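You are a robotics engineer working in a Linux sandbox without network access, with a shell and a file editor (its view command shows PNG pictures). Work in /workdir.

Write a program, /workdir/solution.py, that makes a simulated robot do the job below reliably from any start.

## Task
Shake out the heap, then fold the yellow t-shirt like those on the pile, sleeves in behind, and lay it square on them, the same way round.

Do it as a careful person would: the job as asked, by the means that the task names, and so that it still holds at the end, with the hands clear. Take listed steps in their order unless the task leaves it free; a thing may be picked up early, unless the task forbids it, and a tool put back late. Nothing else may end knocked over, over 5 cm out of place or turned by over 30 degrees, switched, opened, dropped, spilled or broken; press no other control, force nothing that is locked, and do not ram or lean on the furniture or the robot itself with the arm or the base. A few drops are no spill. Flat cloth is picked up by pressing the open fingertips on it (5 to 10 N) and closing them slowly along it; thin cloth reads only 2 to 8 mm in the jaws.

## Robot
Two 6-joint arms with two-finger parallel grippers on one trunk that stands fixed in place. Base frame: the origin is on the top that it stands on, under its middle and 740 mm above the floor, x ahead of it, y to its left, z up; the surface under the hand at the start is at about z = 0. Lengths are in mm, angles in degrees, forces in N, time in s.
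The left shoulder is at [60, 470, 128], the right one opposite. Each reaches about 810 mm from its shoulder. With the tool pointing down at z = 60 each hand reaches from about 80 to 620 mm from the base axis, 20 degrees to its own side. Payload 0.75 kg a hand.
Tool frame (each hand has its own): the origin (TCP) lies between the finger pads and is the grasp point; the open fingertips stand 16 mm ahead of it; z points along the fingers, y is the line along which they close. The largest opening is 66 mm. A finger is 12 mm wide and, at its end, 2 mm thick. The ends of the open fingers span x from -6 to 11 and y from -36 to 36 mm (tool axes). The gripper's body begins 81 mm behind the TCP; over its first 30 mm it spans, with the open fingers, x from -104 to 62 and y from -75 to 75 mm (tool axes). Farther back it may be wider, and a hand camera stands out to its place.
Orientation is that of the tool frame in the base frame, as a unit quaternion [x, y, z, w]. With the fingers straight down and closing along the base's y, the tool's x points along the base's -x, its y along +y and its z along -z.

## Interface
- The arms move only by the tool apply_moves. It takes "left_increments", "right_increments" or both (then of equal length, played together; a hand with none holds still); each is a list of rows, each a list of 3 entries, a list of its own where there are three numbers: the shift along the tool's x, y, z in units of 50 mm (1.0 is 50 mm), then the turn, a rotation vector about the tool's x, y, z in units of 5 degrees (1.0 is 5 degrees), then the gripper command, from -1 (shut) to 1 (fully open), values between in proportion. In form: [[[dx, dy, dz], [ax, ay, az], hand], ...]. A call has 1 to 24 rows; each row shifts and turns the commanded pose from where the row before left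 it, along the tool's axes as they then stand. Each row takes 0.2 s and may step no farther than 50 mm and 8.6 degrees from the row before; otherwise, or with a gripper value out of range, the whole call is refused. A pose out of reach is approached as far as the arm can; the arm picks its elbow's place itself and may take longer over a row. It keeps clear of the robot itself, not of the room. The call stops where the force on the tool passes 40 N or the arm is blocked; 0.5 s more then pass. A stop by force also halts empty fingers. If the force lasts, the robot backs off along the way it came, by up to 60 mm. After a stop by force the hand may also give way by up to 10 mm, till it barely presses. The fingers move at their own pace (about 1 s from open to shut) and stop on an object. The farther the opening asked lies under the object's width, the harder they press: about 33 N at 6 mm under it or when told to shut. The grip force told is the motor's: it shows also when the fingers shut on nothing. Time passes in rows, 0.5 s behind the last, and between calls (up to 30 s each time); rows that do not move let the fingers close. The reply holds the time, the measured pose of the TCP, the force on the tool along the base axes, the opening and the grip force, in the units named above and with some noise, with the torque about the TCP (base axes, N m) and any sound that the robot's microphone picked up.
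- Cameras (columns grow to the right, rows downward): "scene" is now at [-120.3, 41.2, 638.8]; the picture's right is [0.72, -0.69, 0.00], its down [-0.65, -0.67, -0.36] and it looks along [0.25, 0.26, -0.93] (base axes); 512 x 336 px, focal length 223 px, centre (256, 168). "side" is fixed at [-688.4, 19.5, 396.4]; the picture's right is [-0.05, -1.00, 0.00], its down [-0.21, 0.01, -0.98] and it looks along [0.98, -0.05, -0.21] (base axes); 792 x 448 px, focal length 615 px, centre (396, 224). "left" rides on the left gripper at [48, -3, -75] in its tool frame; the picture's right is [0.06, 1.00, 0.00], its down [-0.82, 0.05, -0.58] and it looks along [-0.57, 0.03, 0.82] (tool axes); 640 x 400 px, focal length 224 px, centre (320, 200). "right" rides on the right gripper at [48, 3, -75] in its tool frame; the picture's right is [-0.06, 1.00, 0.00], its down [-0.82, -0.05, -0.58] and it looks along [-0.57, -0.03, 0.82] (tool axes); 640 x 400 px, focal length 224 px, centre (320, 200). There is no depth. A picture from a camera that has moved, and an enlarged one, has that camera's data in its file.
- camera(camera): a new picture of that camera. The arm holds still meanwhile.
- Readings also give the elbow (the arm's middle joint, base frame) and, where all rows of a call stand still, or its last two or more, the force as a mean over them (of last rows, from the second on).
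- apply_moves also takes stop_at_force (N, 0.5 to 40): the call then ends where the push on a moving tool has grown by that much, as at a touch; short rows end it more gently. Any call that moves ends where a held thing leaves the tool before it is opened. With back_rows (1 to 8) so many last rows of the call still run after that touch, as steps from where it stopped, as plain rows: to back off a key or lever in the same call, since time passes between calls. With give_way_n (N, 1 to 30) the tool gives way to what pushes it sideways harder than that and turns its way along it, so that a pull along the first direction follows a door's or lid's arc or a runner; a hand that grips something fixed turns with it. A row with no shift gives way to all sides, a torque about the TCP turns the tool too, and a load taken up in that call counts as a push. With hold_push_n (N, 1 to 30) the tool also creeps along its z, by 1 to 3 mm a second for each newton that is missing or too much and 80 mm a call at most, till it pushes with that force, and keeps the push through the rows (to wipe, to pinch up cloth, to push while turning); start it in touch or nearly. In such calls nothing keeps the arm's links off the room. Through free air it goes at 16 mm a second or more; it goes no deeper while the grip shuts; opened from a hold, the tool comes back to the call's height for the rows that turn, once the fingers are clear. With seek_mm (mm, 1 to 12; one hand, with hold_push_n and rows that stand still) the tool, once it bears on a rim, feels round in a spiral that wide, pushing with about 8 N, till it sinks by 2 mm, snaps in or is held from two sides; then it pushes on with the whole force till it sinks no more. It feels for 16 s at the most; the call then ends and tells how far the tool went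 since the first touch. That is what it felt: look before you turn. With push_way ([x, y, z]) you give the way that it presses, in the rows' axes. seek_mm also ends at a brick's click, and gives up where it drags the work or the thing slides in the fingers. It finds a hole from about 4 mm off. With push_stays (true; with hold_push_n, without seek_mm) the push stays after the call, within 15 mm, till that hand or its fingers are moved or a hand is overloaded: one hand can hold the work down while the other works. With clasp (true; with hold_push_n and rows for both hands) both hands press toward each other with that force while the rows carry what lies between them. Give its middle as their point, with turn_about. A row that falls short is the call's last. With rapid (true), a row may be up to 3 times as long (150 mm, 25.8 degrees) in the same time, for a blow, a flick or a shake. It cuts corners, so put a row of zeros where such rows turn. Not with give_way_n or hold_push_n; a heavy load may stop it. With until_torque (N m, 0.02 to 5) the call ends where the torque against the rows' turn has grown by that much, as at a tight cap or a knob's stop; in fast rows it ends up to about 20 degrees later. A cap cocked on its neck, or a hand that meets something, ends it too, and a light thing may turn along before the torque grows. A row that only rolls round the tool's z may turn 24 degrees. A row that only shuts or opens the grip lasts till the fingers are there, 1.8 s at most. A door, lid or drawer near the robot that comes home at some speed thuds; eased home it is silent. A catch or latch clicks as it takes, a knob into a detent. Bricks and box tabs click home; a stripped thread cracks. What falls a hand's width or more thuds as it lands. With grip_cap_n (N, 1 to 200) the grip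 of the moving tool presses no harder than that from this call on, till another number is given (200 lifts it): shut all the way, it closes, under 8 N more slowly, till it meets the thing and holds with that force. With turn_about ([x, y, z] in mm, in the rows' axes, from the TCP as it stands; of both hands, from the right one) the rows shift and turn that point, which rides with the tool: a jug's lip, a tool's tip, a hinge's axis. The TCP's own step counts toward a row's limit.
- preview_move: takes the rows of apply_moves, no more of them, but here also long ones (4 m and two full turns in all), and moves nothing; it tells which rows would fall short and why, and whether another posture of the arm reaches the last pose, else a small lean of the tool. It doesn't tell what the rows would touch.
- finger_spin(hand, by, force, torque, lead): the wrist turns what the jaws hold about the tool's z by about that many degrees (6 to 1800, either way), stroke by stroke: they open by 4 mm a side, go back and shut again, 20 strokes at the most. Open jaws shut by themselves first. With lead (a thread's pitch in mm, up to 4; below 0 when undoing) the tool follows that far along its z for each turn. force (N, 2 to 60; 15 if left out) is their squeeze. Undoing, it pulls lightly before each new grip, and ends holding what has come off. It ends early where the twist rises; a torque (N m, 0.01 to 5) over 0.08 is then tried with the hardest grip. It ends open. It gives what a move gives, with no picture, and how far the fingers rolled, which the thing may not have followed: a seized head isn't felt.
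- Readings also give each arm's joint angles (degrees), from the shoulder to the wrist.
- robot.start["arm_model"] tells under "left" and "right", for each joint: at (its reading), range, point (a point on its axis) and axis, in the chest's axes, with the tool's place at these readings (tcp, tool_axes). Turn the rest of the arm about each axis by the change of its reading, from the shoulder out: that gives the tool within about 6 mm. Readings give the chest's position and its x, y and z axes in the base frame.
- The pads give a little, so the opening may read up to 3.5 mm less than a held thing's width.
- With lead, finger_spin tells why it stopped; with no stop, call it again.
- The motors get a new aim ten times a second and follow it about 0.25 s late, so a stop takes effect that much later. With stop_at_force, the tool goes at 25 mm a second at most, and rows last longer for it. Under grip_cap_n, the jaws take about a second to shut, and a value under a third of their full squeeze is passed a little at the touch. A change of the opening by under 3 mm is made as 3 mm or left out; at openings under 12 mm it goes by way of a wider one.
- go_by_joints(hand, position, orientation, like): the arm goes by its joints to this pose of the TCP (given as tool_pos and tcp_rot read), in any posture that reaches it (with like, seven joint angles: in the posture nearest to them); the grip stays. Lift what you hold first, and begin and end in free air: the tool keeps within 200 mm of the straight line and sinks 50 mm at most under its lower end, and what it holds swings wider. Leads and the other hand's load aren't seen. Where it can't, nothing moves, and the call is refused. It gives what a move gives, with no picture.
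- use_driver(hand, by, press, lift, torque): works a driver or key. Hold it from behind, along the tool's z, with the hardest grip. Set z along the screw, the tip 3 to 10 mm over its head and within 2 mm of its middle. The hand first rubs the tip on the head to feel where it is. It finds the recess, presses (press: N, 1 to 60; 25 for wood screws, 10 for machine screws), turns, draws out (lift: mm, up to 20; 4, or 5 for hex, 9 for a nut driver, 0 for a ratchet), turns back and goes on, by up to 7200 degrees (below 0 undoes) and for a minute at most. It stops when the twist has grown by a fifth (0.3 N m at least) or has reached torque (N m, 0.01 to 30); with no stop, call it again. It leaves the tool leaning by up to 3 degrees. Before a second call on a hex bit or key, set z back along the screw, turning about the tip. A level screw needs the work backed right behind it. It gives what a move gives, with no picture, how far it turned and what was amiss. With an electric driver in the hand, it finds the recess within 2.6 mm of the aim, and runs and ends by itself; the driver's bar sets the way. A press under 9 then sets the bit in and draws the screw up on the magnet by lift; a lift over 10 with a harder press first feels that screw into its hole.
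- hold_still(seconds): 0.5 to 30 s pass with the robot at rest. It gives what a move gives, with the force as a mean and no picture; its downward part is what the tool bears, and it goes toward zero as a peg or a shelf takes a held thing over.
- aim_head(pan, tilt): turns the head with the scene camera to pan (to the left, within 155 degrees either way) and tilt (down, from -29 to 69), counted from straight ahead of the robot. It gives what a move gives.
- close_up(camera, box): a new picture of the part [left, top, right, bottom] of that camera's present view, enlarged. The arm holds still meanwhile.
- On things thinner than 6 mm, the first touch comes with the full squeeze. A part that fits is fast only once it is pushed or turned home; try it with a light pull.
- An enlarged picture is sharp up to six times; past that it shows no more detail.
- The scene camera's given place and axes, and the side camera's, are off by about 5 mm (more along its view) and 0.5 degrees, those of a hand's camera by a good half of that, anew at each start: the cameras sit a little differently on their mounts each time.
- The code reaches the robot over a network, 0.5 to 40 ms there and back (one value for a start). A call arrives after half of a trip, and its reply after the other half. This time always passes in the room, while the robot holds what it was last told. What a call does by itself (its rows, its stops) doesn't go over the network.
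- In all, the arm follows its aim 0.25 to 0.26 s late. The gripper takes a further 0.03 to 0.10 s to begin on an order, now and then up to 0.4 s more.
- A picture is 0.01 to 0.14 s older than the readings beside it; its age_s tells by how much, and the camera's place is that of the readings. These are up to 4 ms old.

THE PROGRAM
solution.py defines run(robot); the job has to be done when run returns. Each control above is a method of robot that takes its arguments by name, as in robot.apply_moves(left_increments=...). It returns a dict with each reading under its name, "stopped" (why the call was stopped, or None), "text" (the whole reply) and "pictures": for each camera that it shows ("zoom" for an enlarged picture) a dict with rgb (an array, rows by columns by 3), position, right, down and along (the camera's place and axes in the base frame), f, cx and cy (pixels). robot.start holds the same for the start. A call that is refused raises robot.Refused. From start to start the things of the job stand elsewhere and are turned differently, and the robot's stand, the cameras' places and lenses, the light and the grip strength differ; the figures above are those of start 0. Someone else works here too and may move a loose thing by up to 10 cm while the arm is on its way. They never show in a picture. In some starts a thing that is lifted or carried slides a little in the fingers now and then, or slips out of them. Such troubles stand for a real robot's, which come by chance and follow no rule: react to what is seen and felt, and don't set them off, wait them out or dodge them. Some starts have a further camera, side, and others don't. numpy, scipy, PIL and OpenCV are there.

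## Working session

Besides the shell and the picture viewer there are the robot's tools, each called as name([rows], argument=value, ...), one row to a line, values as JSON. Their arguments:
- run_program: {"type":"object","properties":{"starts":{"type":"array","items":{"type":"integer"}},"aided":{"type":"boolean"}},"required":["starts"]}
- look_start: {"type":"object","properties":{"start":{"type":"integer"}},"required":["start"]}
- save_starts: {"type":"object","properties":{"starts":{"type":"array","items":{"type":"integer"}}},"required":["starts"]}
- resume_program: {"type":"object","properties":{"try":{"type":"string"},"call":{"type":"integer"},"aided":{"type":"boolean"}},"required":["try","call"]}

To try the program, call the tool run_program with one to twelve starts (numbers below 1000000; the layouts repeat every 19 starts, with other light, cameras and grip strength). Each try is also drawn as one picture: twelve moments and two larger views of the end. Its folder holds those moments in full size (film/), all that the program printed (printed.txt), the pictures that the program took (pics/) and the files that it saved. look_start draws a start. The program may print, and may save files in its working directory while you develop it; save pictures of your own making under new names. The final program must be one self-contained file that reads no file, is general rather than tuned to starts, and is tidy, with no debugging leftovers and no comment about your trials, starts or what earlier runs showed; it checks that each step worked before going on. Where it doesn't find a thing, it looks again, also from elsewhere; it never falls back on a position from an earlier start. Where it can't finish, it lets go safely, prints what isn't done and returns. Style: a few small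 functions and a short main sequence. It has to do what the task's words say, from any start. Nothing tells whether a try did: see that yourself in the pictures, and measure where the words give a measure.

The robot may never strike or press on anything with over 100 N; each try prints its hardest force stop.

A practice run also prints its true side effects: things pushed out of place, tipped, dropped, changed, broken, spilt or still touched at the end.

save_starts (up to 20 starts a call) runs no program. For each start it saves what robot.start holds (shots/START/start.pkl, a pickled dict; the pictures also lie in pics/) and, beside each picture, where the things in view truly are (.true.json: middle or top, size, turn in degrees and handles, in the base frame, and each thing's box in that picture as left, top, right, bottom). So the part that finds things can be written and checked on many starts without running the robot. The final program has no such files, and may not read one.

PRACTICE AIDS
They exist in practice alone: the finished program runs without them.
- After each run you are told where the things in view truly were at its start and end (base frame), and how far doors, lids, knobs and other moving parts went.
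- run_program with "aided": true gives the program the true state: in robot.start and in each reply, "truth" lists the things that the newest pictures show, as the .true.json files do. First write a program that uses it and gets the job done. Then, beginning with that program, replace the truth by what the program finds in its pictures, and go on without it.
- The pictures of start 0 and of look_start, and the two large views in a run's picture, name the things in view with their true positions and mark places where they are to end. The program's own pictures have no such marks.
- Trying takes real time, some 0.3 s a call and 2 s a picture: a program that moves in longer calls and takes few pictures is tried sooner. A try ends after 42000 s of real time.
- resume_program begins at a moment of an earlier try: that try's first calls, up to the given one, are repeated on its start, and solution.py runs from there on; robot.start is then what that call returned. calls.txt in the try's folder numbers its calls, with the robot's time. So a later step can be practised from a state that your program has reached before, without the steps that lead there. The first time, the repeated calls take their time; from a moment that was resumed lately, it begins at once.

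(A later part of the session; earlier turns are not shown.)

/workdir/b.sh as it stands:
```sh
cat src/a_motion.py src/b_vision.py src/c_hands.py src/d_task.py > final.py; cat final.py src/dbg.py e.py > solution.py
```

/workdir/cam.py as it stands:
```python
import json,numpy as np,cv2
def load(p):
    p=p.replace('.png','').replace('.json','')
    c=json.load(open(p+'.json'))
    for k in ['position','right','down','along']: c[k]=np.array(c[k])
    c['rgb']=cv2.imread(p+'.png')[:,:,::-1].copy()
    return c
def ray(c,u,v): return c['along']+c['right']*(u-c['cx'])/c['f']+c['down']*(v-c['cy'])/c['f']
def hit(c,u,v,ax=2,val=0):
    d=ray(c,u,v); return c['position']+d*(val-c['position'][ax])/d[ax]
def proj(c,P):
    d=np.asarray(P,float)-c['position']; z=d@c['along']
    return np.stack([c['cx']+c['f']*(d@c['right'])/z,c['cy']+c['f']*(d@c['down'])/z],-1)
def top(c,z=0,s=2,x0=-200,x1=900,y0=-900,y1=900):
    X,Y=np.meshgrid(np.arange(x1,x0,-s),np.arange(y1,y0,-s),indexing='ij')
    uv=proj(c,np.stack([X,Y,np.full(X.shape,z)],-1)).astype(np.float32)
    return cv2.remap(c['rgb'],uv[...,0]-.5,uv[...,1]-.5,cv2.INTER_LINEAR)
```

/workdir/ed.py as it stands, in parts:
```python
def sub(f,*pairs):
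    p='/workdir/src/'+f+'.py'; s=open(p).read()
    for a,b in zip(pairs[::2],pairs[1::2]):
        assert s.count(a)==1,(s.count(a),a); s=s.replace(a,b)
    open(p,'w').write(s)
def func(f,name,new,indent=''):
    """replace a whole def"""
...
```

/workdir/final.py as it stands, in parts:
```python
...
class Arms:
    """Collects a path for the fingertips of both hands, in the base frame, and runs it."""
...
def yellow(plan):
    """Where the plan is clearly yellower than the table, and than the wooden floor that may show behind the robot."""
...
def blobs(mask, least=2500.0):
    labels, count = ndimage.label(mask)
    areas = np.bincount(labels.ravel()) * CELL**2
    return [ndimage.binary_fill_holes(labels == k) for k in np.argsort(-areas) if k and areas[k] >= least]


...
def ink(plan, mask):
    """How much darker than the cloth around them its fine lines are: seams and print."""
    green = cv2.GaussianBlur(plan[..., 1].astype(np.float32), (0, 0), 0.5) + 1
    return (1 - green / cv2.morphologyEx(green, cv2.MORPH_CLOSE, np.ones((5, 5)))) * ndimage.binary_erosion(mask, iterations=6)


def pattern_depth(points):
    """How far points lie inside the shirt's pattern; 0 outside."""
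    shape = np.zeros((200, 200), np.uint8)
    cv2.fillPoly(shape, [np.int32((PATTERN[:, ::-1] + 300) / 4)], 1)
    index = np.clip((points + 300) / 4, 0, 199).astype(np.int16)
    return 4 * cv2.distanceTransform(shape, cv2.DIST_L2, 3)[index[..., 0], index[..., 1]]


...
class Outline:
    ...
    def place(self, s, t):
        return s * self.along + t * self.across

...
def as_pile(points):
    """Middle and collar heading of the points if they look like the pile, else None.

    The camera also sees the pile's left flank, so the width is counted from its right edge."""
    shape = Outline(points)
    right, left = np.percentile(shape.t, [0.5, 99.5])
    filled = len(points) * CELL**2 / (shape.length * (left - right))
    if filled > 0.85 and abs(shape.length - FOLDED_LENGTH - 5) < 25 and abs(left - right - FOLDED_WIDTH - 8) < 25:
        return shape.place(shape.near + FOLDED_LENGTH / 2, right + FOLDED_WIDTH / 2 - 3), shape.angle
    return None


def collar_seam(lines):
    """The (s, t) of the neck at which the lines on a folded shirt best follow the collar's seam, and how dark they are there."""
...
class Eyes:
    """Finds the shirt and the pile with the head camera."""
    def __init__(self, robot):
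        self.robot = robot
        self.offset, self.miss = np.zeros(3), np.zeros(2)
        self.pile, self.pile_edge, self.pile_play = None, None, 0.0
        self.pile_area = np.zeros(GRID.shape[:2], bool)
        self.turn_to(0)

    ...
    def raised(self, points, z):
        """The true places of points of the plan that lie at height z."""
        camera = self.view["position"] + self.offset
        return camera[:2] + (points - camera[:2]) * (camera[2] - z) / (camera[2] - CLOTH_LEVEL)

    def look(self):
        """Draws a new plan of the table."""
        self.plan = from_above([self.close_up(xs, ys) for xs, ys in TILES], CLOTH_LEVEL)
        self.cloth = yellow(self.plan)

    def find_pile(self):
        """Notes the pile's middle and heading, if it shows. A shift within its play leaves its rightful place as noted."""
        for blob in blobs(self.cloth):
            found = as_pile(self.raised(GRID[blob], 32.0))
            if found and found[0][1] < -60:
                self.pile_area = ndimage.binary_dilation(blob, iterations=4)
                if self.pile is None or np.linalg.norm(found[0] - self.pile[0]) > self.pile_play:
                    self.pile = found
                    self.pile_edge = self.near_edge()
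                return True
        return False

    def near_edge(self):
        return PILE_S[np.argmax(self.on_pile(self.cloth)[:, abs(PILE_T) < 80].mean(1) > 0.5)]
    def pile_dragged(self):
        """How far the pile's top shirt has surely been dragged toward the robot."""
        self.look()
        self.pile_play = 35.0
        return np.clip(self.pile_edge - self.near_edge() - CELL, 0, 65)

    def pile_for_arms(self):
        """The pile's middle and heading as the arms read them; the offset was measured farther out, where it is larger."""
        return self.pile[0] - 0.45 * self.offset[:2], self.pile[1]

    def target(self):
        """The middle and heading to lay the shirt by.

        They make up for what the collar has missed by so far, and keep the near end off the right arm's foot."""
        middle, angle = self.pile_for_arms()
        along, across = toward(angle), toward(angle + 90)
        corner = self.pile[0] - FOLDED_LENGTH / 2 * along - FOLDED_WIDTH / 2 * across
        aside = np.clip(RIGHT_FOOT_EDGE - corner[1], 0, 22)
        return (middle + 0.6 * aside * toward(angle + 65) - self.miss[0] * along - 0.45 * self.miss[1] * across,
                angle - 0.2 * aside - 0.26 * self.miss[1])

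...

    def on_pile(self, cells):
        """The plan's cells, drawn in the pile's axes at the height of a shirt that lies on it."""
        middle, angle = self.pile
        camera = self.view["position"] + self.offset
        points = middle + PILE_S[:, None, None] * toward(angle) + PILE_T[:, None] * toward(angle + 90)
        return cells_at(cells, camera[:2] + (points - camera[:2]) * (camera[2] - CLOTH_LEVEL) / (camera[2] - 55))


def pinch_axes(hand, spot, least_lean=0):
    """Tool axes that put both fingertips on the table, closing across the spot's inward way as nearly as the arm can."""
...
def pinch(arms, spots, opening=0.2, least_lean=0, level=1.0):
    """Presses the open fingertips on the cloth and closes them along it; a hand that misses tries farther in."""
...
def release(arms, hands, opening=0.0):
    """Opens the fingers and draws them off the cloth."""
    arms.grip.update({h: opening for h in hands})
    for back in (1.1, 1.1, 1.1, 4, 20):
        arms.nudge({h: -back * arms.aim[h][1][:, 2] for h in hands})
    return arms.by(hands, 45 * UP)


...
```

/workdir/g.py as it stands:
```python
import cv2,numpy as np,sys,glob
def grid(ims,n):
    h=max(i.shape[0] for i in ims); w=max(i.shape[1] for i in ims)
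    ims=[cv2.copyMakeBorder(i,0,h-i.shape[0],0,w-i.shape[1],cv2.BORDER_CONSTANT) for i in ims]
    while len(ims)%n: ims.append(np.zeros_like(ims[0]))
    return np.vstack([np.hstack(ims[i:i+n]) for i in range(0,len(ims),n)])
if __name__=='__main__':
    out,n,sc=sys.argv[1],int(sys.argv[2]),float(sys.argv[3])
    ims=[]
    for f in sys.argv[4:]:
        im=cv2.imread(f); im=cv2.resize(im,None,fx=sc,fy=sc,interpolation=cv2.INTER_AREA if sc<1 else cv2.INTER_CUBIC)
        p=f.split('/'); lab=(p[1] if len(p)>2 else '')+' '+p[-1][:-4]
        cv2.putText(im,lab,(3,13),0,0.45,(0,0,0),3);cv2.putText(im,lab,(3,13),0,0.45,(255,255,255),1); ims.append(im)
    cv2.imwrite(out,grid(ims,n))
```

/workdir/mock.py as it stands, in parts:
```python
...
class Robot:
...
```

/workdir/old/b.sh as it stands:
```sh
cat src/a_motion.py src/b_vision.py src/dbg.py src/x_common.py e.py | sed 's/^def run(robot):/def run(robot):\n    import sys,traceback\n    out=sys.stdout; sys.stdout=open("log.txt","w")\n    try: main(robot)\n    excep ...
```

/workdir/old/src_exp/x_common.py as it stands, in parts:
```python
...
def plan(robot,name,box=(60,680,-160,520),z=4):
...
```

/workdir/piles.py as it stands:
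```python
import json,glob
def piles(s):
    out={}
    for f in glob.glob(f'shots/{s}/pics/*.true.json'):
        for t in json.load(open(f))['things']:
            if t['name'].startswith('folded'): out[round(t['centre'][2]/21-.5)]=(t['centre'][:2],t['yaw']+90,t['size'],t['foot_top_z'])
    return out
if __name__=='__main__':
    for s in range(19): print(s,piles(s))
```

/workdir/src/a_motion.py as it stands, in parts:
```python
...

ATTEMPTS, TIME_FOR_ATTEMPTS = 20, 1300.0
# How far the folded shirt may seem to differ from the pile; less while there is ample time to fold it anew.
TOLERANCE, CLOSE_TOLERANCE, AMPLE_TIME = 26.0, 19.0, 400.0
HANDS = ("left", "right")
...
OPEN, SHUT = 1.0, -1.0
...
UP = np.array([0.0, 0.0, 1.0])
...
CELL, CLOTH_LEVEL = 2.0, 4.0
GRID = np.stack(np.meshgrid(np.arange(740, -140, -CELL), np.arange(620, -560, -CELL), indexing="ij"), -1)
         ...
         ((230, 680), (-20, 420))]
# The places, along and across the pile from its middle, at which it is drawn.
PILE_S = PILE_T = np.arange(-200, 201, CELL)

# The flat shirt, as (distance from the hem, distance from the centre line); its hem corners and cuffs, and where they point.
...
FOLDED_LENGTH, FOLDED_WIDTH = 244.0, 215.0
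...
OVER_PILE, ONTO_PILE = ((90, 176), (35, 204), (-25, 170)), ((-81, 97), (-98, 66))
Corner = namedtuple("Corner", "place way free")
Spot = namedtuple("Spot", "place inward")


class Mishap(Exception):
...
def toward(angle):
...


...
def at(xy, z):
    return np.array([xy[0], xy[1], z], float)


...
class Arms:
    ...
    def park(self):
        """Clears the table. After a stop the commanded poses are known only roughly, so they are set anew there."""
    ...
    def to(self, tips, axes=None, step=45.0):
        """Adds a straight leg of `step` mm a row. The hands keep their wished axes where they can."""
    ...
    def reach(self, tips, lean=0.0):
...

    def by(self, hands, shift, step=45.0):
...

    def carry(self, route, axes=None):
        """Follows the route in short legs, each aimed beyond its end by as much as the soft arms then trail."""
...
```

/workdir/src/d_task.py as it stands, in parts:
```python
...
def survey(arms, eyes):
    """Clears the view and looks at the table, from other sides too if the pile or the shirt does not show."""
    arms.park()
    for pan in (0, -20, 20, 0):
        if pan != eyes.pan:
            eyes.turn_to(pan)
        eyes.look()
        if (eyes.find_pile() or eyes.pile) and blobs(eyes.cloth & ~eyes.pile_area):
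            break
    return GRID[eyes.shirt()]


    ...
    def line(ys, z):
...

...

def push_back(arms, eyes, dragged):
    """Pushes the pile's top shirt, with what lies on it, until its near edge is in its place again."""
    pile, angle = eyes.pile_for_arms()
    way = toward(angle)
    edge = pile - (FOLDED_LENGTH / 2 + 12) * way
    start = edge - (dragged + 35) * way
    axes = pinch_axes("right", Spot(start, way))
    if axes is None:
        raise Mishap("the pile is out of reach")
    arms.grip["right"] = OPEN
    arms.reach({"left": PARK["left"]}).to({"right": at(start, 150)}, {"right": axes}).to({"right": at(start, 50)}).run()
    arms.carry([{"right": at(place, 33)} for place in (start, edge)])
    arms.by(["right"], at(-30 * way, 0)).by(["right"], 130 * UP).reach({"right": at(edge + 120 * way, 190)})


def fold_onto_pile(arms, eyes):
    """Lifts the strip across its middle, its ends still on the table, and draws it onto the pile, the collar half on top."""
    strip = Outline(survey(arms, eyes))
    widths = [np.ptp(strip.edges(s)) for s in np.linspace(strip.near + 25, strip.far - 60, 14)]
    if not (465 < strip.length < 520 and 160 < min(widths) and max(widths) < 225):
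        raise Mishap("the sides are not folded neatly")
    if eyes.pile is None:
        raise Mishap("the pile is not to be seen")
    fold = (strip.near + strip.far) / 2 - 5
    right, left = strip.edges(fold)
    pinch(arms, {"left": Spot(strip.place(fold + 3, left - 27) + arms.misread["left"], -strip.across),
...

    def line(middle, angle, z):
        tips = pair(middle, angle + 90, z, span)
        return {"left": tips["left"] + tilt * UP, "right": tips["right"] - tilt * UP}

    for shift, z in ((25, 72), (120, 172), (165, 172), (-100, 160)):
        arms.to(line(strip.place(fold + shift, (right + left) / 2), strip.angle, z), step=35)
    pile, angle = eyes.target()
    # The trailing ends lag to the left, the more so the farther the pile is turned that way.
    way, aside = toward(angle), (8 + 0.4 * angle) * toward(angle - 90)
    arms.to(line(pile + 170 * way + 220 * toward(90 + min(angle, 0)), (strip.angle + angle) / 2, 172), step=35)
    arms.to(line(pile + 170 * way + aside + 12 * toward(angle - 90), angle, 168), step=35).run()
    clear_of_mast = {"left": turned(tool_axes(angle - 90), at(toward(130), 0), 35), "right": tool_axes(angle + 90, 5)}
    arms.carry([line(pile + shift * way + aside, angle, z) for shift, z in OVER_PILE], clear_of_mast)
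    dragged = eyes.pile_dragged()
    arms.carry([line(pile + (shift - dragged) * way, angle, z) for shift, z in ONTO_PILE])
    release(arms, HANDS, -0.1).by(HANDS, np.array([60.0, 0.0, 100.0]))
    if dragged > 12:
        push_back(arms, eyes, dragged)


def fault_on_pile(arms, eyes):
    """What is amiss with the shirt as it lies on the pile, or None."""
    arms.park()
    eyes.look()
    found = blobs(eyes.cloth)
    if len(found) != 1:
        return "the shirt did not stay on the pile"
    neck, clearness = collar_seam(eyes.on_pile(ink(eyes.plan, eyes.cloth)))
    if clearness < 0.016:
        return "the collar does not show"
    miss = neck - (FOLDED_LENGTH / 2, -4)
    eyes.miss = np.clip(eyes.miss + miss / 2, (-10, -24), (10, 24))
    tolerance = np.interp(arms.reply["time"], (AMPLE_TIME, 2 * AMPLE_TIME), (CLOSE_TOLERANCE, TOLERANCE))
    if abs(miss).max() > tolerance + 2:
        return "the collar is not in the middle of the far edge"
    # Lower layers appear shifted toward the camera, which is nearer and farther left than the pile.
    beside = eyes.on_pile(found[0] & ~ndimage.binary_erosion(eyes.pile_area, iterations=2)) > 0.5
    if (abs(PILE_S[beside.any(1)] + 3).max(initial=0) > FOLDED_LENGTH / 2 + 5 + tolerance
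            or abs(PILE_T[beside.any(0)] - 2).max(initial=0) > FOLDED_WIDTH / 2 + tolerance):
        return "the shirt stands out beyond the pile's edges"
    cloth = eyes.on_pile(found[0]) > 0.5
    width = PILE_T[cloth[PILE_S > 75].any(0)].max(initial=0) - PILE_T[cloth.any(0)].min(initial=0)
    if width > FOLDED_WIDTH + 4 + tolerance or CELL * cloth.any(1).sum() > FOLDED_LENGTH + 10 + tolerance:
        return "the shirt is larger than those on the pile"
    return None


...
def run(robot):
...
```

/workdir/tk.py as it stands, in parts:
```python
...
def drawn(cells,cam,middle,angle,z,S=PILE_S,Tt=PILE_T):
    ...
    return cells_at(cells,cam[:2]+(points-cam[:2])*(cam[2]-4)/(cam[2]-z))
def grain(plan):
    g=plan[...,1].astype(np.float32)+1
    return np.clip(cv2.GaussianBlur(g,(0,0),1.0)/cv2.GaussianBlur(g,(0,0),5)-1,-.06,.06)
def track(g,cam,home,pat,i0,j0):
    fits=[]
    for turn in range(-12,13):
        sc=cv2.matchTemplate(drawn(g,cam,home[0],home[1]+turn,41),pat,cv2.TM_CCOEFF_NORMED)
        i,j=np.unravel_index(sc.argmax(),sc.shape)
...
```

View /workdir/v/a.png

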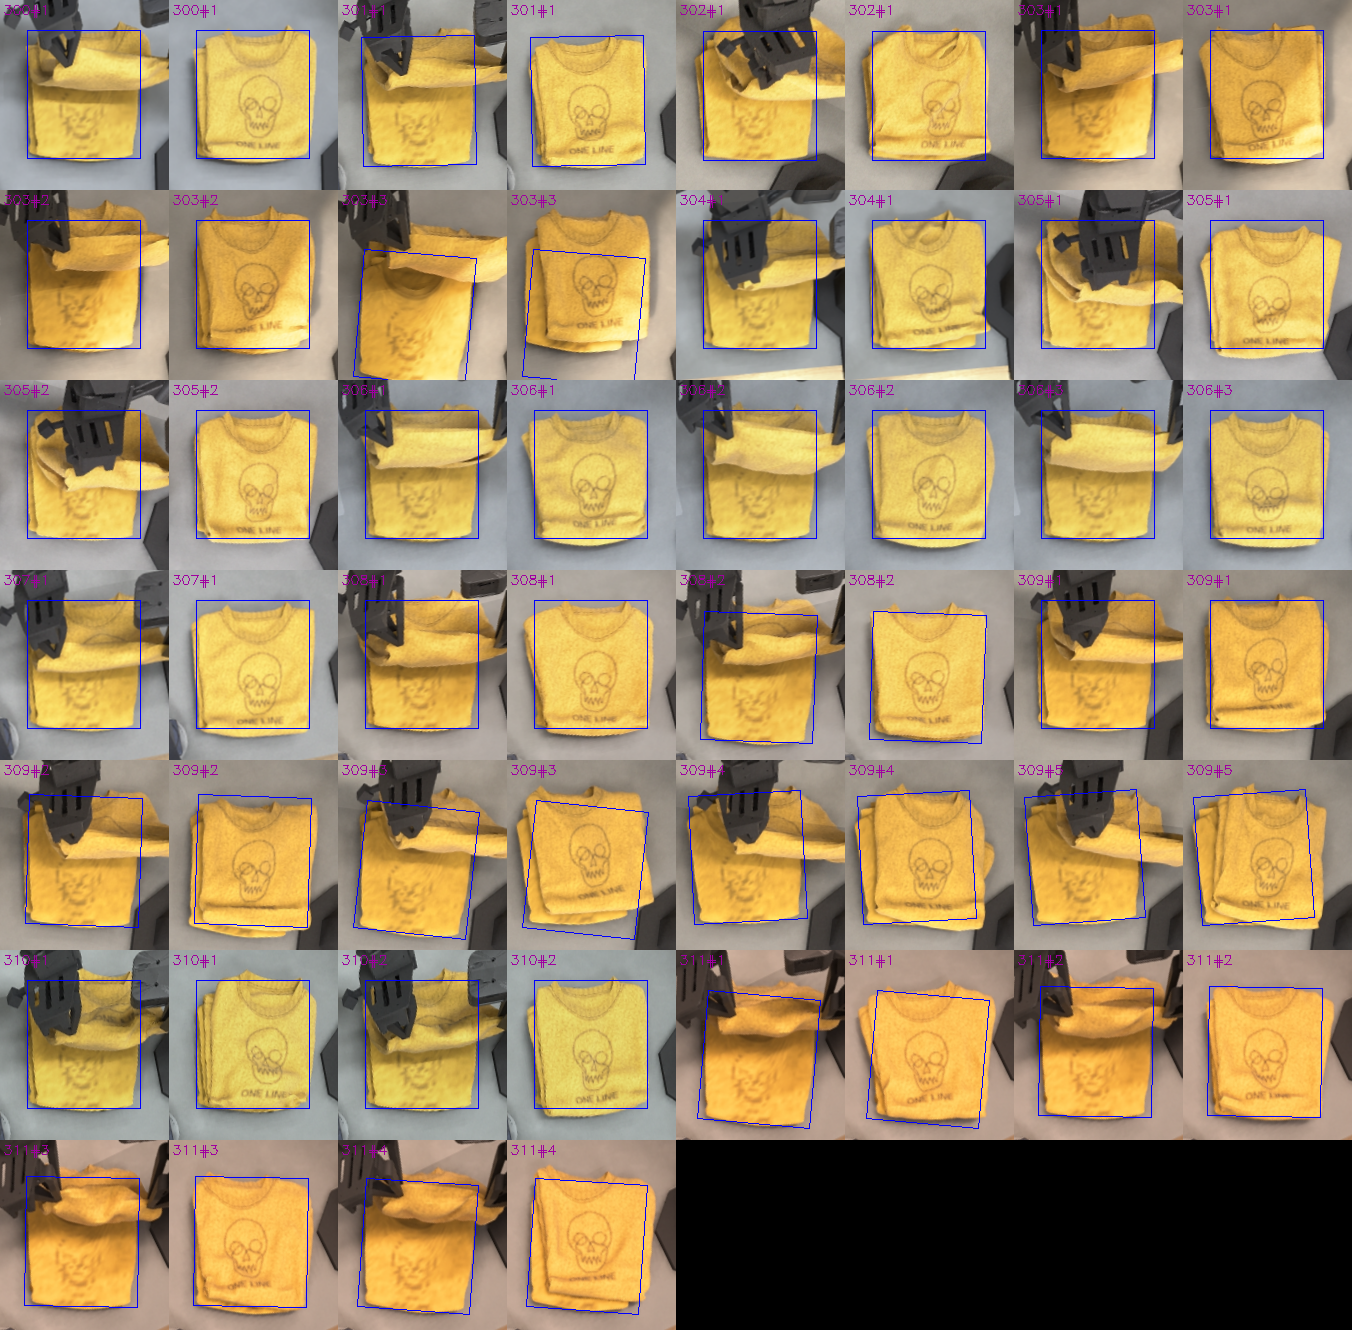

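```bash
cd /workdir; cat ed.py; cat src/dbg.py | head -90; cat e.py; ls mock*.py
```

```text
def sub(f,*pairs):
    p='/workdir/src/'+f+'.py'; s=open(p).read()
    for a,b in zip(pairs[::2],pairs[1::2]):
        assert s.count(a)==1,(s.count(a),a); s=s.replace(a,b)
    open(p,'w').write(s)
def func(f,name,new,indent=''):
    """replace a whole def"""
    import re
    p='/workdir/src/'+f+'.py'; s=open(p).read()
    i=s.index(f'\n{indent}def {name}(')+1
    m=re.search(r'\n\n+(?= {0,%d}\S)'%len(indent),s[i:])
    j=i+m.start() if m else len(s.rstrip('\n'))
    open(p,'w').write(s[:i]+new.strip('\n')+s[j:] if new else s[:i]+s[j:].lstrip('\n'))


# ---------------- debug hooks (not part of the final program)
import time,sys,traceback,pickle
T0=time.time(); DBG={'n':0,'limit':300,'stage':'','data':[]}
np.set_printoptions(precision=0,suppress=True,linewidth=200)
class TimeUp(Exception): pass
def _f(x):
    if isinstance(x,np.ndarray): return '('+','.join(_f(v) for v in x.ravel())+')' if x.size<7 else f'<{x.shape}>'
    if isinstance(x,(float,np.floating)): return f'{x:.2f}' if abs(x)<1.5 else f'{x:.0f}'
    if isinstance(x,dict): return '{'+' '.join(f'{k[0]}:{_f(v)}' for k,v in x.items())+'}' if len(x)<4 else '{..}'
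    if isinstance(x,(list,tuple)): return '['+' '.join(_f(v) for v in x)+']'
    if isinstance(x,Outline): return f'<a={x.angle:.0f} {x.near:.0f}..{x.far:.0f} L={x.length:.0f}>'
    if isinstance(x,(Arms,Eyes)): return ''
    return str(x)
def st(A,tag=''):
    r=A.reply; s=f"      {tag} t={r['time']} real={time.time()-T0:.0f}"
    for h in HANDS: s+=f" | {h[0]} {_f(A.tip(h))} e{_f((A.tip(h)-A.commanded[h][0]).astype(int))} ln={math.degrees(math.acos(min(1,-A.pose(h)[1][2,2]))):.0f} F{_f(np.array(r[h+'_wrist_force']).astype(int))} w={A.width(h)} g={r[h+'_grip_force']:.0f}"
    print(s+(' STOP '+r['stopped'][:70] if r['stopped'] else ''))
def truth(r):
    for t in r.get('truth') or []:
        if t['name']=='yellow t-shirt': return t
def _send(self,path,f=Arms.send):
    if self.reply['time']>DBG['limit']: raise TimeUp()
    r=f(self,path); DBG['A']=self; st(self,DBG['stage'])
    if 'out of reach' in self.reply.get('text',''): print('  !! short',re.search('out of reach.*',self.reply['text'])[0][45:])
    if DBG['stage'] in('fold_onto_pile',) and self.holding():
        DBG['k']=DBG.get('k',0)+1
        for c in ('scene',)+(('side',) if 'side' in self.robot.start['pictures'] else ()):
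            q=self.robot.camera(camera=c); cv2.imwrite(f"x{DBG['k']:02d}_{c}.png",q['pictures'][c]['rgb'][...,::-1])
        DBG['data'].append(dict(name=f"x{DBG['k']:02d}",truth=q.get('truth'),tips={h:self.tip(h) for h in HANDS},pile=DBG['E'].pile))
    return r
Arms.send=_send
def _edges(self,s,f=Outline.edges):
    r=f(self,s)
    if DBG['stage'].startswith('fold'): print('w%.0f:%.0f'%(s,np.ptp(r)),end=' ')
    return r
Outline.edges=_edges
def _look(self,f=Eyes.look):
    f(self); DBG['n']+=1; name=f"p{DBG['n']:02d}_{DBG['stage']}"; DBG['E']=self
    cv2.imwrite(name+'.png',self.plan[...,::-1])
    r=self.robot.camera(camera='scene'); t=truth(r); A=DBG.get('A')
    DBG['data'].append(dict(name=name,truth=r.get('truth'),tips=A and {h:A.tip(h) for h in HANDS},offset=self.offset,cam=self.view['position'],pile=self.pile))
    print('   LOOK',name,t and _f([t.get(k) for k in ('own_corners','neck','lies_open','top_z')]))
Eyes.look=_look
def _wrap(name,stage):
    f=globals()[name]
    def g(*a,**k):
        old=DBG['stage']
        if stage: DBG['stage']=name; print('>',name,'t=',DBG['A'].reply['time'] if 'A' in DBG else 0)
        if name=='pinch': print('  pinch',_f(list(a)),k or '')
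        try: r=f(*a,**k)
        finally: DBG['stage']=old
        if r is not None and not isinstance(r,Arms): print('  =',name,_f(r))
        return r
    globals()[name]=g
for _n in 'calibrate pick_up trail_out take_by_ends drape next_hold lay_face_up lay_out fold_sides_under fold_onto_pile fault_on_pile put_down take_back push_back'.split():
    if _n in globals(): _wrap(_n,True)
def _fp(self,f=Eyes.pile_dragged):
    r=f(self); print('  = pile_dragged',_f(r)); return r
Eyes.pile_dragged=_fp
for _n in 'pinch fit_draped as_pile fingertip_in lies_flat collar_of print_offset collar_seam body_of'.split():
    if _n in globals(): _wrap(_n,False)
def _wr(hand,tip,axes,other=None,f=within_reach):
    r=f(hand,tip,axes,other)
    if not possible(hand,tip,r[None],other)[0]: print('  !! no posture',hand,_f(tip))
    return r
within_reach=_wr
def zside(robot,name,x0,x1,y0,y1,z,cam='side'):
    if cam not in robot.start['pictures'] and cam=='side' and not DBG.get('side'): return
    pic=robot.camera(camera=cam)['pictures'][cam]; uv=project(pic,[(x,y,zz) for x in (x0,x1) for y in (y0,y1) for zz in (0,z)]); h,w=pic['rgb'].shape[:2]
    p=robot.close_up(camera=cam,box=[int(v) for v in (*np.maximum(uv.min(0),0),*np.minimum(uv.max(0),[w,h]))])['pictures']['zoom']; cv2.imwrite(name+'.png',p['rgb'][...,::-1])
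main=run
def run(robot):
    out=sys.stdout; sys.stdout=open('log.txt','w')
    try:
        main(robot)
        c=DBG['E'].pile[0]
        zside(robot,'end_top',c[0]-170,c[0]+170,c[1]-170,c[1]+170,60,'scene'); zside(robot,'end_side',c[0]-170,c[0]+170,c[1]-170,c[1]+170,100)
    except Exception: traceback.print_exc(file=sys.stdout); print(traceback.format_exc()[-100:],file=out)
    finally: sys.stdout.close(); sys.stdout=out; pickle.dump(DBG['data'],open('data.pkl','wb'))
DBG['limit']=315
mock.py
mock2.py
```

```bash
cd /workdir; python3 - <<'EOF'
from ed import *
sub('a_motion','ATTEMPTS, TIME_FOR_ATTEMPTS = 20, 1300.0','ATTEMPTS, TIME_FOR_ATTEMPTS = 20, 1400.0',
 'TOLERANCE, CLOSE_TOLERANCE, AMPLE_TIME = 26.0, 19.0, 400.0','TOLERANCE, CLOSE_TOLERANCE, AMPLE_TIME = 25.0, 19.0, 500.0',
 '''# The places, along and across the pile from its middle, at which it is drawn.
PILE_S = PILE_T = np.arange(-200, 201, CELL)
''','''# The places, along and across the pile from its middle, at which it is drawn, and those of its near half.
PILE_S = PILE_T = np.arange(-240, 241, CELL)
NEAR_HALF = np.ix_(abs(PILE_S + 74) < 59, abs(PILE_T) < 105)
''',
 '''Spot = namedtuple("Spot", "place inward")
''','''Spot = namedtuple("Spot", "place inward")
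Lie = namedtuple("Lie", "middle angle")
''')
sub('b_vision','''        return shape.place(shape.near + FOLDED_LENGTH / 2, right + FOLDED_WIDTH / 2 - 3), shape.angle
''','''        return Lie(shape.place(shape.near + FOLDED_LENGTH / 2, right + FOLDED_WIDTH / 2 - 3), shape.angle)
''',
'''def pattern_depth(points):''','''def grain(plan):
    """The plan's fine light and dark marks, whatever shadows lie on it."""
    green = plan[..., 1].astype(np.float32) + 1
    return np.clip(cv2.GaussianBlur(green, (0, 0), 1.0) / cv2.GaussianBlur(green, (0, 0), 5.0) - 1, -0.06, 0.06)


def pattern_depth(points):''',
'''        self.pile, self.pile_edge, self.pile_play = None, None, 0.0
''','''        # How the pile's top shirt lies, how it should lie, and how far from there the work may have shifted it.
        self.pile, self.home, self.pile_play = None, None, 0.0
        self.pile_marks = None
''')
func('b_vision','find_pile','''
    def find_pile(self):
        """Notes how the bare pile lies, if it shows."""
        for blob in blobs(self.cloth):
            found = as_pile(self.raised(GRID[blob], 32.0))
            if found and found.middle[1] < -60:
                self.pile_area = ndimage.binary_dilation(blob, iterations=4)
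                if self.home is None or np.linalg.norm(found.middle - self.home.middle) > self.pile_play:
                    self.pile = self.home = found
                    self.pile_marks = self.marks()
        if self.pile:
            self.follow(self.pile_marks)
''','    ')
func('b_vision','near_edge','''
    def marks(self):
        """The looks of the near half of whatever lies on top of the pile."""
        return self.on_pile(grain(self.plan))[NEAR_HALF]
''','    ')
func('b_vision','pile_dragged','''
    def follow(self, marks):
        """Finds such marks again, and notes that the pile's top shirt has moved with them."""
        cells, fits = grain(self.plan), []
        for turn in range(-14, 15):
            scores = cv2.matchTemplate(self.on_pile(cells, turn), marks, cv2.TM_CCOEFF_NORMED)
            fits.append((scores.max(), self.pile.angle + turn, *np.unravel_index(scores.argmax(), scores.shape)))
        score, angle, row, column = max(fits)
        if score > 0.5:
            s, t = (CELL * (found - first.min()) for found, first in zip((row, column), NEAR_HALF))
            self.pile = Lie(self.pile.middle + s * toward(angle) + t * toward(angle + 90), angle)
''','    ')
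func('b_vision','pile_for_arms','''
    def for_arms(self, lie):
        """A lie of the pile as the arms read it; the offset was measured farther out, where it is larger."""
        return Lie(lie.middle - 0.45 * self.offset[:2], lie.angle)
''','    ')
sub('b_vision','''        middle, angle = self.pile_for_arms()
''','''        middle, angle = self.for_arms(self.pile)
''','''corner = self.pile[0] - FOLDED''','''corner = self.pile.middle - FOLDED''',
'''        return (middle + 0.6 * aside * toward(angle + 65) - self.miss[0] * along - 0.45 * self.miss[1] * across,
                angle - 0.2 * aside - 0.26 * self.miss[1])''','''        return Lie(middle + 0.6 * aside * toward(angle + 65) - self.miss[0] * along - 0.45 * self.miss[1] * across,
                   angle - 0.2 * aside - 0.26 * self.miss[1])''',
'''    def on_pile(self, cells):
        """The plan's cells, drawn in the pile's axes at the height of a shirt that lies on it."""
        middle, angle = self.pile
''','''    def on_pile(self, cells, turn=0.0):
        """The plan's cells, drawn in the pile's axes at the height of a shirt that lies on it."""
        middle, angle = self.pile.middle, self.pile.angle + turn
''')
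sub('d_task','''        if (eyes.find_pile() or eyes.pile) and blobs(eyes.cloth & ~eyes.pile_area):
''','''        eyes.find_pile()
        if eyes.pile and blobs(eyes.cloth & ~eyes.pile_area):
''','''    dragged = eyes.pile_dragged()
    arms.carry([line(pile + (shift - dragged) * way, angle, z) for shift, z in ONTO_PILE])
    release(arms, HANDS, -0.1).by(HANDS, np.array([60.0, 0.0, 100.0]))
    if dragged > 12:
        push_back(arms, eyes, dragged)
''','''    # The ends may have dragged the pile's top shirt along.
    eyes.pile_play = 45.0
    eyes.look()
    eyes.follow(eyes.pile_marks)
    pile, angle = eyes.target()
    arms.carry([line(pile + shift * toward(angle), angle, z) for shift, z in ONTO_PILE])
    release(arms, HANDS, -0.1).by(HANDS, np.array([60.0, 0.0, 100.0])).park()
    eyes.look()
''','''def fault_on_pile(arms, eyes):
    """What is amiss with the shirt as it lies on the pile, or None."""
    arms.park()
    eyes.look()
''','''def push_back(arms, eyes):
    """If the pile's top shirt has been dragged, pushes it, with what lies on it, until its near edge is in its place again."""
    edge, goal = (middle - (FOLDED_LENGTH / 2 + 11) * toward(angle) for middle, angle in map(eyes.for_arms, (eyes.pile, eyes.home)))
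    way = toward(eyes.home.angle)
    dragged = (goal - edge) @ way
    start = edge - 35 * way
    axes = pinch_axes("right", Spot(start, way))
    if dragged < 15 or axes is None:
        return
    goal = edge + dragged * way + np.clip(goal - edge - dragged * way, -0.6 * dragged, 0.6 * dragged)
    marks = eyes.marks()
    arms.grip["right"] = OPEN
    arms.reach({"right": at(edge + 120 * way, 190)})
    arms.to({"right": at(start, 150)}, {"right": axes}).to({"right": at(start, 50)}).run()
    arms.carry([{"right": at(place, 33)} for place in (start, edge, goal)])
    arms.by(["right"], at(-30 * way, 0)).by(["right"], 130 * UP).reach({"right": at(goal + 120 * way, 190)}).park()
    eyes.look()
    eyes.follow(marks)


def fault_on_pile(arms, eyes):
    """What is amiss with the shirt as it lies on the pile, or None."""
''','''    pile, angle = eyes.pile_for_arms()
    pinch(arms''','''    pile, angle = eyes.for_arms(eyes.pile)
    pinch(arms''','''            fold_onto_pile(arms, eyes)
''','''            fold_onto_pile(arms, eyes)
            push_back(arms, eyes)
''')
s=open('src/d_task.py').read()
i=s.index('def push_back(arms, eyes, dragged)'); j=s.index('def fold_onto_pile')
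open('src/d_task.py','w').write(s[:i]+s[j:])
EOF
sh b.sh; python3 -c "import final; print('ok')"; grep -n "pile_area" src/*.py
```

```text
ok
src/b_vision.py:187:        self.pile_area = np.zeros(GRID.shape[:2], bool)
src/b_vision.py:217:                self.pile_area = ndimage.binary_dilation(blob, iterations=4)
src/b_vision.py:256:        found = blobs(self.cloth & ~self.pile_area)
src/d_task.py:37:        if eyes.pile and blobs(eyes.cloth & ~eyes.pile_area):
src/d_task.py:309:    beside = eyes.on_pile(found[0] & ~ndimage.binary_erosion(eyes.pile_area, iterations=2)) > 0.5
src/d_task.py:323:    if eyes.pile is None or blobs(eyes.cloth & ~eyes.pile_area, 28000):
```

```bash
cd /workdir; cat > rp.py <<'EOF'
"""replay of the final check on a tidy run"""
import sys,pickle,importlib,time,types
import final
from final import *
np.set_printoptions(precision=0,suppress=True,linewidth=200)
r=sys.argv[1]; D=pickle.load(open(f'at{r}.pkl','rb')); T=importlib.import_module('t'+r).T
Eyes.turn_to=lambda s,p:None
for s in D:
    L=D[s]['looks']; off=D[s]['off']; E=Eyes(None); E.view={'position':L[0]['cam']}; E.offset=at(off,0)
    def see(l):
        E.plan=ndimage.shift(l['plan'],(-off[0]/2,-off[1]/2,0),order=1); E.cloth=yellow(E.plan)
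    k=0
    for n,l in enumerate(L):
        if l['away']<9000 and L[n-1]['away']>=9000 and l['t']>60:
            k+=1; see(L[n-1]); t0=time.time(); E.find_pile(); dt=time.time()-t0; E.pile_play=45.; see(l); E.follow(E.pile_marks)
            F=np.array([toward(E.home.angle),toward(E.home.angle+90)]); mid=F@(E.pile.middle-E.home.middle),E.pile.angle-E.home.angle
            pushed=L[n+1]['t']-l['t']>15
            if pushed and n+2==len(L): E.pile=Lie(np.array(T[s][2],float),T[s][3]+90.)
            see(L[n+1]); E.miss[:]=0
            res=[fault_on_pile(types.SimpleNamespace(reply={'time':t}),E) for t in (0,2000)]
            neck,cl=collar_seam(E.on_pile(ink(E.plan,E.cloth)))
            print(s,k,'mid',*mid,'pushed' if pushed else '','miss',neck-(122,-4),'%.3f'%cl,[x and x[:26] for x in res],'%.2f'%dt)
EOF
python3 rp.py 051
```

```text
300 1 mid [0. 0.] 0.0  miss [-2 -6] 0.035 [None, None] 0.12
301 1 mid [-12.   6.] 1.0  miss [ 0 10] 0.039 [None, None] 0.12
302 1 mid [-2.  2.] 1.0  miss [12  6] 0.026 [None, None] 0.12
303 1 mid [0. 0.] 0.0  miss [-2 34] 0.037 ['the collar is not in the m', 'the collar is not in the m'] 0.12
303 2 mid [0. 0.] 0.0  miss [10 18] 0.037 ['the shirt stands out beyon', 'the shirt is larger than t'] 0.11
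303 3 mid [-61.  13.] -5.0 pushed miss [20  4] 0.045 ['the shirt stands out beyon', 'the shirt stands out beyon'] 0.11
304 1 mid [0. 0.] 0.0  miss [ 6 16] 0.025 [None, None] 0.12
305 1 mid [0. 0.] 0.0  miss [-14  -8] 0.039 ['the shirt stands out beyon', 'the shirt stands out beyon'] 0.12
305 2 mid [0. 0.] 0.0  miss [-10  -4] 0.036 [None, None] 0.11
306 1 mid [0. 0.] 0.0  miss [ 6 24] 0.025 ['the collar is not in the m', None] 0.12
306 2 mid [0. 0.] 0.0  miss [  2 -10] 0.030 ['the shirt is larger than t', None] 0.11
306 3 mid [0. 0.] 0.0  miss [-18  10] 0.039 [None, None] 0.11
307 1 mid [0. 0.] 0.0  miss [-12   0] 0.038 [None, None] 0.12
308 1 mid [0. 0.] 0.0  miss [-6 -4] 0.042 ['the shirt stands out beyon', None] 0.12
308 2 mid [-24.   3.] -2.0 pushed miss [ 8 18] 0.033 [None, None] 0.11
309 1 mid [0. 0.] 0.0  miss [16 22] 0.029 ['the collar is not in the m', None] 0.12
309 2 mid [-12.   0.] -2.0  miss [ 4 10] 0.035 ['the shirt is larger than t', None] 0.11
309 3 mid [-29.  12.] -5.0 pushed miss [-34  48] 0.027 ['the collar is not in the m', 'the collar is not in the m'] 0.11
309 4 mid [-4. 24.] 4.0  miss [  0 -34] 0.037 ['the collar is not in the m', 'the collar is not in the m'] 0.11
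309 5 mid [-6. 24.] 3.0  miss [  4 -42] 0.030 ['the collar is not in the m', 'the collar is not in the m'] 0.12
310 1 mid [0. 0.] 0.0  miss [ -2 -30] 0.037 ['the collar is not in the m', 'the collar is not in the m'] 0.12
310 2 mid [0. 0.] 0.0  miss [-2 12] 0.033 [None, None] 0.12
311 1 mid [-26.   3.] -3.0 pushed miss [16 24] 0.034 ['the collar is not in the m', 'the shirt stands out beyon'] 0.12
311 2 mid [-14.   5.] -1.0  miss [12  8] 0.034 ['the shirt stands out beyon', None] 0.11
311 3 mid [-14.   5.] -1.0  miss [10 24] 0.032 ['the collar is not in the m', None] 0.11
311 4 mid [-22.   6.] -5.0 pushed miss [26 16] 0.028 ['the collar is not in the m', None] 0.12
```

```bash
cd /workdir; python3 ev.py 050 | cut -c1-230; python3 -c "
from piles import piles
for l in range(19): print(l,piles(l).get(1))"
```

```text
050 228 seen [9. 3.] moved (array([0., 0.]), 0.0) NR,FR,FL,NL [ -82. -105.] [127. -93.] [108. 134.] [-107.   90.] neck [139.  47.] 17.0 hem [93. 29.] [102. -16.] top 82.0 ctr [ 7. 11.]
050 228 seen [9. 3.] moved (array([0., 0.]), 0.0) NR,FR,FL,NL [-94. -98.] [ 112. -113.] [ 89. 134.] [-121.   81.] neck [121.  41.] 39.0 hem [104.  48.] [121. -76.] top 80.0 ctr [1. 4.]
050 229 seen [6. 6.] moved (array([-9., -5.]), -6.0) NR,FR,FL,NL [-133.  -99.] [  76. -128.] [ 88. 114.] [-136.   92.] neck [102.  -8.] 43.0 hem [76. 55.] [ 78. -58.] top 77.0 ctr [-24.   0.]
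050 229 seen [6. 6.] moved (array([-9., -5.]), -6.0) NR,FR,FL,NL [-129. -101.] [  70. -120.] [ 78. 119.] [-125.  103.] neck [121.   1.] 54.0 hem [79. 54.] [ 62. -22.] top 90.0 ctr [-20.  10.]
050 230 seen [-0. -2.] moved (array([0., 0.]), 0.0) NR,FR,FL,NL [-112.  -93.] [  88. -117.] [102. 102.] [-116.   93.] neck [128.   5.] 50.0 hem [99. 65.] [102. -28.] top 88.0 ctr [-6.  5.]
050 231 seen [ 5. -0.] moved (array([0., 0.]), 0.0) NR,FR,FL,NL [-111.  -96.] [109. -96.] [ 89. 124.] [-116.   90.] neck [120.  11.] 46.0 hem [106.  71.] [105. -55.] top 84.0 ctr [-8.  5.]
050 232 seen [-5.  4.] moved (array([0., 0.]), 0.0) NR,FR,FL,NL [-121.  -97.] [ 103. -102.] [ 99. 106.] [-114.  100.] neck [115.  13.] 43.0 hem [97. 37.] [ 86. -75.] top 81.0 ctr [-15.  -3.]
050 233 seen [ 9. -4.] moved (array([0., 0.]), 0.0) NR,FR,FL,NL [-97. -92.] [124. -95.] [119. 113.] [-101.  100.] neck [132.  27.] 38.0 hem [121.  61.] [109. -84.] top 77.0 ctr [6. 3.]
050 236 seen [-4. -7.] moved (array([0., 0.]), 0.0) NR,FR,FL,NL [-111.  -95.] [ 105. -117.] [107.  90.] [-116.   91.] neck [122.  -7.] 41.0 hem [98. 55.] [ 94. -62.] top 82.0 ctr [-10.  -7.]
050 239 seen [2. 1.] moved (array([0., 0.]), 0.0) NR,FR,FL,NL [-129.  -95.] [  91. -113.] [ 78. 118.] [-124.   96.] neck [103.  -3.] 43.0 hem [93. 84.] [ 87. -53.] top 78.0 ctr [-23.  -0.]
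050 240 seen [7. 8.] moved (array([0., 0.]), 0.0) NR,FR,FL,NL [-101. -106.] [ 116. -117.] [ 99. 118.] [-114.   98.] neck [129. -10.] 36.0 hem [82. 62.] [ 90. -63.] top 77.0 ctr [-1. -2.]
050 241 seen [-4. -9.] moved (array([0., 0.]), 0.0) NR,FR,FL,NL [-124.  -91.] [  93. -124.] [ 89. 114.] [-119.   95.] neck [108.   2.] 48.0 hem [108.  38.] [100. -83.] top 83.0 ctr [-13.  -4.]
050 245 seen [-5. -3.] moved (array([0., 0.]), 0.0) NR,FR,FL,NL [-110.  -81.] [ 105. -111.] [112. 113.] [-102.  113.] neck [147.  -0.] 39.0 hem [99. 30.] [102. -44.] top 84.0 ctr [ 4. 14.]
0 ([76.0, -247.0], -5.0, [215.0, 244.0, 21.0], [21.0, 41.0])
1 ([97.0, -203.0], 17.0, [215.0, 244.0, 21.0], [21.0, 41.0])
2 ([236.0, -209.0], -13.0, [215.0, 244.0, 21.0], [21.0, 41.0])
3 ([105.0, -199.0], -11.0, [215.0, 244.0, 21.0], [21.0, 41.0])
4 ([161.0, -214.0], -14.0, [215.0, 244.0, 21.0], [21.0, 41.0])
5 ([178.0, -237.0], 7.0, [215.0, 244.0, 21.0], [21.0, 41.0])
6 ([124.0, -218.0], -11.0, [215.0, 244.0, 21.0], [21.0, 41.0])
7 ([134.0, -231.0], -26.0, [215.0, 244.0, 21.0], [21.0, 41.0])
8 ([179.0, -234.0], 11.0, [215.0, 244.0, 21.0], [21.0, 41.0])
9 ([183.0, -229.0], -5.0, [215.0, 244.0, 21.0], [21.0, 41.0])
10 ([191.0, -227.0], 1.0, [215.0, 244.0, 21.0], [21.0, 41.0])
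11 None
12 ([99.0, -213.0], 16.0, [215.0, 244.0, 21.0], [21.0, 41.0])
13 ([78.0, -207.0], -2.0, [215.0, 244.0, 21.0], [21.0, 41.0])
14 ([208.0, -207.0], 0.0, [215.0, 244.0, 21.0], [21.0, 41.0])
15 ([201.0, -215.0], -1.0, [215.0, 244.0, 21.0], [21.0, 41.0])
16 ([135.0, -215.0], -7.0, [215.0, 244.0, 21.0], [21.0, 41.0])
17 ([188.0, -246.0], 28.0, [215.0, 244.0, 21.0], [21.0, 41.0])
18 ([248.0, -218.0], -10.0, [215.0, 244.0, 21.0], [21.0, 41.0])
```

```bash
cd /workdir; python3 - <<'EOF'
from ed import *
sub('d_task','''    # The trailing ends lag to the left, the more so the farther the pile is turned that way.
    way, aside = toward(angle), (8 + 0.4 * angle) * toward(angle - 90)
''','''    # The trailing ends lag to the left, the more so the farther the pile is turned that way.
    way, aside = toward(angle), (13 + 0.15 * angle) * toward(angle - 90)
''')
EOF
sh b.sh; cat mock2.py | head -60
```

```text
"""kinematic dry run of the whole solution.py with drawn plans: python3 mock2.py pile_start"""
import sys,os,numpy as np,cv2
import mock
from piles import piles
S=mock.S; c,a=piles(int(sys.argv[1]))[1][:2]; c=np.array(c)
R=mock.Robot(['/workdir/runs/007_start1/pics/004_scene.png']); pic=mock.load('runs/007_start1/pics/004_scene.png')
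R.camera=lambda camera: dict(R.r,pictures={camera:pic})
for h in S.HANDS: R.r[h+'_wrist_force']=[0,0,8]
seen={}
def px(P): return np.int32((S.GRID[0,0]-np.array(P,float))[:,::-1]/2)
def fake(tiles,z):
    st=S.DBG['stage']; k=seen[st]=seen.get(st,0)+1
    im=np.full((*S.GRID.shape[:2],3),150,np.uint8); Y=(245,195,80)
    def old(f):
        o=cv2.imread('/workdir/runs/'+f)[...,::-1].copy(); m=S.blobs(S.yellow(o))[0]; im[m]=o[m]; return m
    u,v=S.toward(a),S.toward(a+90); cam=pic['position']
    cv2.fillPoly(im,[px([cam[:2]+(c+i*123*u+j*110*v-cam[:2])*1.046 for i,j in((1,1),(1,-1),(-1,-1),(-1,1))])],Y)
    if st in('calibrate','pick_up'): cv2.fillPoly(im,[px([(40,90),(40,250),(210,250),(210,90)])],Y)
    if st=='take_by_ends': cv2.fillPoly(im,[px([(540,400),(400,200),(340,210) if k==1 else (160,60),(380,340)])],Y)
    if st=='next_hold': old('011_start1/lay0.png')
    if st=='lay_face_up':
        m=old('011_start1/lay1.png')
        if k==1: im[m]=Y
    if st=='turn_over': cv2.fillPoly(im,[px([(145,-5),(495,-5),(480,260),(160,260)])],Y)
    if st.startswith('fold'): cv2.fillPoly(im,[px([(150,10),(636,10),(636,213),(150,218)])],Y)
    return im
S.from_above=fake
os.makedirs('/tmp/mk',exist_ok=True); os.chdir('/tmp/mk'); S.run(R)
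```

```bash
cd /workdir; cat mock.py | head -60
```

```text
"""kinematic dry run of solution.py: no cloth, pictures from a folder"""
import pickle,sys,numpy as np,importlib.util,json
from scipy.spatial.transform import Rotation as Ro
from cam import load
spec=importlib.util.spec_from_file_location('sol','solution.py'); S=importlib.util.module_from_spec(spec); spec.loader.exec_module(S)
O={}; exec(open('src/old_a_motion.txt').read(),O)
class Robot:
    class Refused(Exception): pass
    def __init__(s,pics):
        s.start=pickle.load(open('shots/0/start.pkl','rb')); s.start['truth']=json.load(open('shots/0/pics/000_scene.true.json'))['things']
        s.r=dict(s.start); s.pics=pics; s.k=0; s.t=-1; s.q={}
    def apply_moves(s,**k):
        s.r=dict(s.r)
        for h in ('left','right'):
            rows=k.get(h+'_increments')
            if not rows: continue
            p=np.array(s.r[h+'_tool_pos']); R=Ro.from_quat(s.r[h+'_tcp_rot']); m=3 if k.get('rapid') else 1
            for d,a,g in rows:
                assert np.linalg.norm(d)<=m and np.linalg.norm(a)*5<=8.6*m and -1<=g<=1,(d,a,g)
                p=p+R.apply(np.array(d)*50); R=R*Ro.from_rotvec(np.array(a)*5,degrees=True)
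                q=O['joints'](h,p,R.as_matrix())
                if q is None or q[1]>70 or q[4]>126 or q[4]<-105 or abs(q[5])>170 or abs(q[3])>80: print('  !!',h,p,q)
                elif s.q.get(h) is not None and abs(q-s.q[h]).max()>25*m: print('  !! jump',h,p,s.q[h],q)
                s.q[h]=q
            s.r[h+'_tool_pos']=list(p); s.r[h+'_tcp_rot']=list(R.as_quat()); s.r[h+'_width']=max(3,33*(g+1)); n=len(rows)
        s.r['time']=round(s.r['time']+.5+.2*n,1)
        return s.r
    def go_by_joints(s,hand,position,orientation):
        s.r=dict(s.r); s.r[hand+'_tool_pos']=position; s.r[hand+'_tcp_rot']=orientation; s.q[hand]=None; return s.r
    def aim_head(s,**k): return s.r
    def hold_still(s,**k): return s.r
    def camera(s,camera): return dict(s.r,pictures={camera:load('runs/007_start1/pics/004_scene.png')})
    def close_up(s,camera,box):
        if s.r['time']!=s.t: s.t=s.r['time']; s.last=load(s.pics[min(s.k,len(s.pics)-1)]); s.k+=1
        return dict(s.r,pictures={'zoom':s.last})
if __name__=='__main__': S.run(Robot(sys.argv[1:]))
```

```bash
cd /workdir; cp final.py solution.py; cat > mock3.py <<'EOF'
import numpy as np, mock
from piles import piles
S=mock.S; np.set_printoptions(precision=0,suppress=True)
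for l in range(19):
    c,a=piles(l).get(1,([56,-199],15))[:2]; c=np.array(c,float)
    for d,t,da in ((-20,3,-2),(-60,14,-5)):
        R=mock.Robot(['runs/007_start1/pics/004_scene.png']); A=S.Arms(R); E=S.Eyes(R); A.park(); E.look()
        E.home=S.Lie(c,a); E.pile=S.Lie(c+d*S.toward(a)+t*S.toward(a+90),a+da)
        log=[]; f=A.carry
        def carry(route,axes=None): log.append([np.array([S.toward(a),S.toward(a+90)])@(r['right'][:2]-c) for r in route]); log.append(A.axes['right'][:,2]*100); f(route,axes)
        A.carry=carry; t0=A.reply['time']
        S.push_back(A,E); print(l,d,log and log[0],log and log[1],round(A.reply['time']-t0))
EOF
python3 mock3.py 2>&1 | sed 's/array//g'
```

```text
Traceback (most recent call last):
  File "/workdir/mock3.py", line 7, in <module>
    R=mock.Robot(['runs/007_start1/pics/004_scene.png']); A=S.Arms(R); E=S.Eyes(R); A.park(); E.look()
                                                                         ~~~~~~^^^
  File "/workdir/solution.py", line 482, in __init__
    self.turn_to(0)
    ~~~~~~~~~~~~^^^
  File "/workdir/solution.py", line 487, in turn_to
    self.view = self.robot.camera(camera="scene")["pictures"]["scene"]
                ~~~~~~~~~~~~~~~~~^^^^^^^^^^^^^^^^
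  File "/workdir/mock.py", line 32, in camera
    def camera(s,camera): return dict(s.r,pictures={camera:load('runs/007_start1/pics/004_scene.png')})
                                                           ~~~~^^^^^^^^^^^^^^^^^^^^^^^^^^^^^^^^^^^^^^
  File "/workdir/cam.py", line 4, in load
    c=json.load(open(p+'.json'))
                ~~~~^^^^^^^^^^^
FileNotFoundError: [Errno 2] No such file or directory: 'runs/007_start1/pics/004_scene.json'
```

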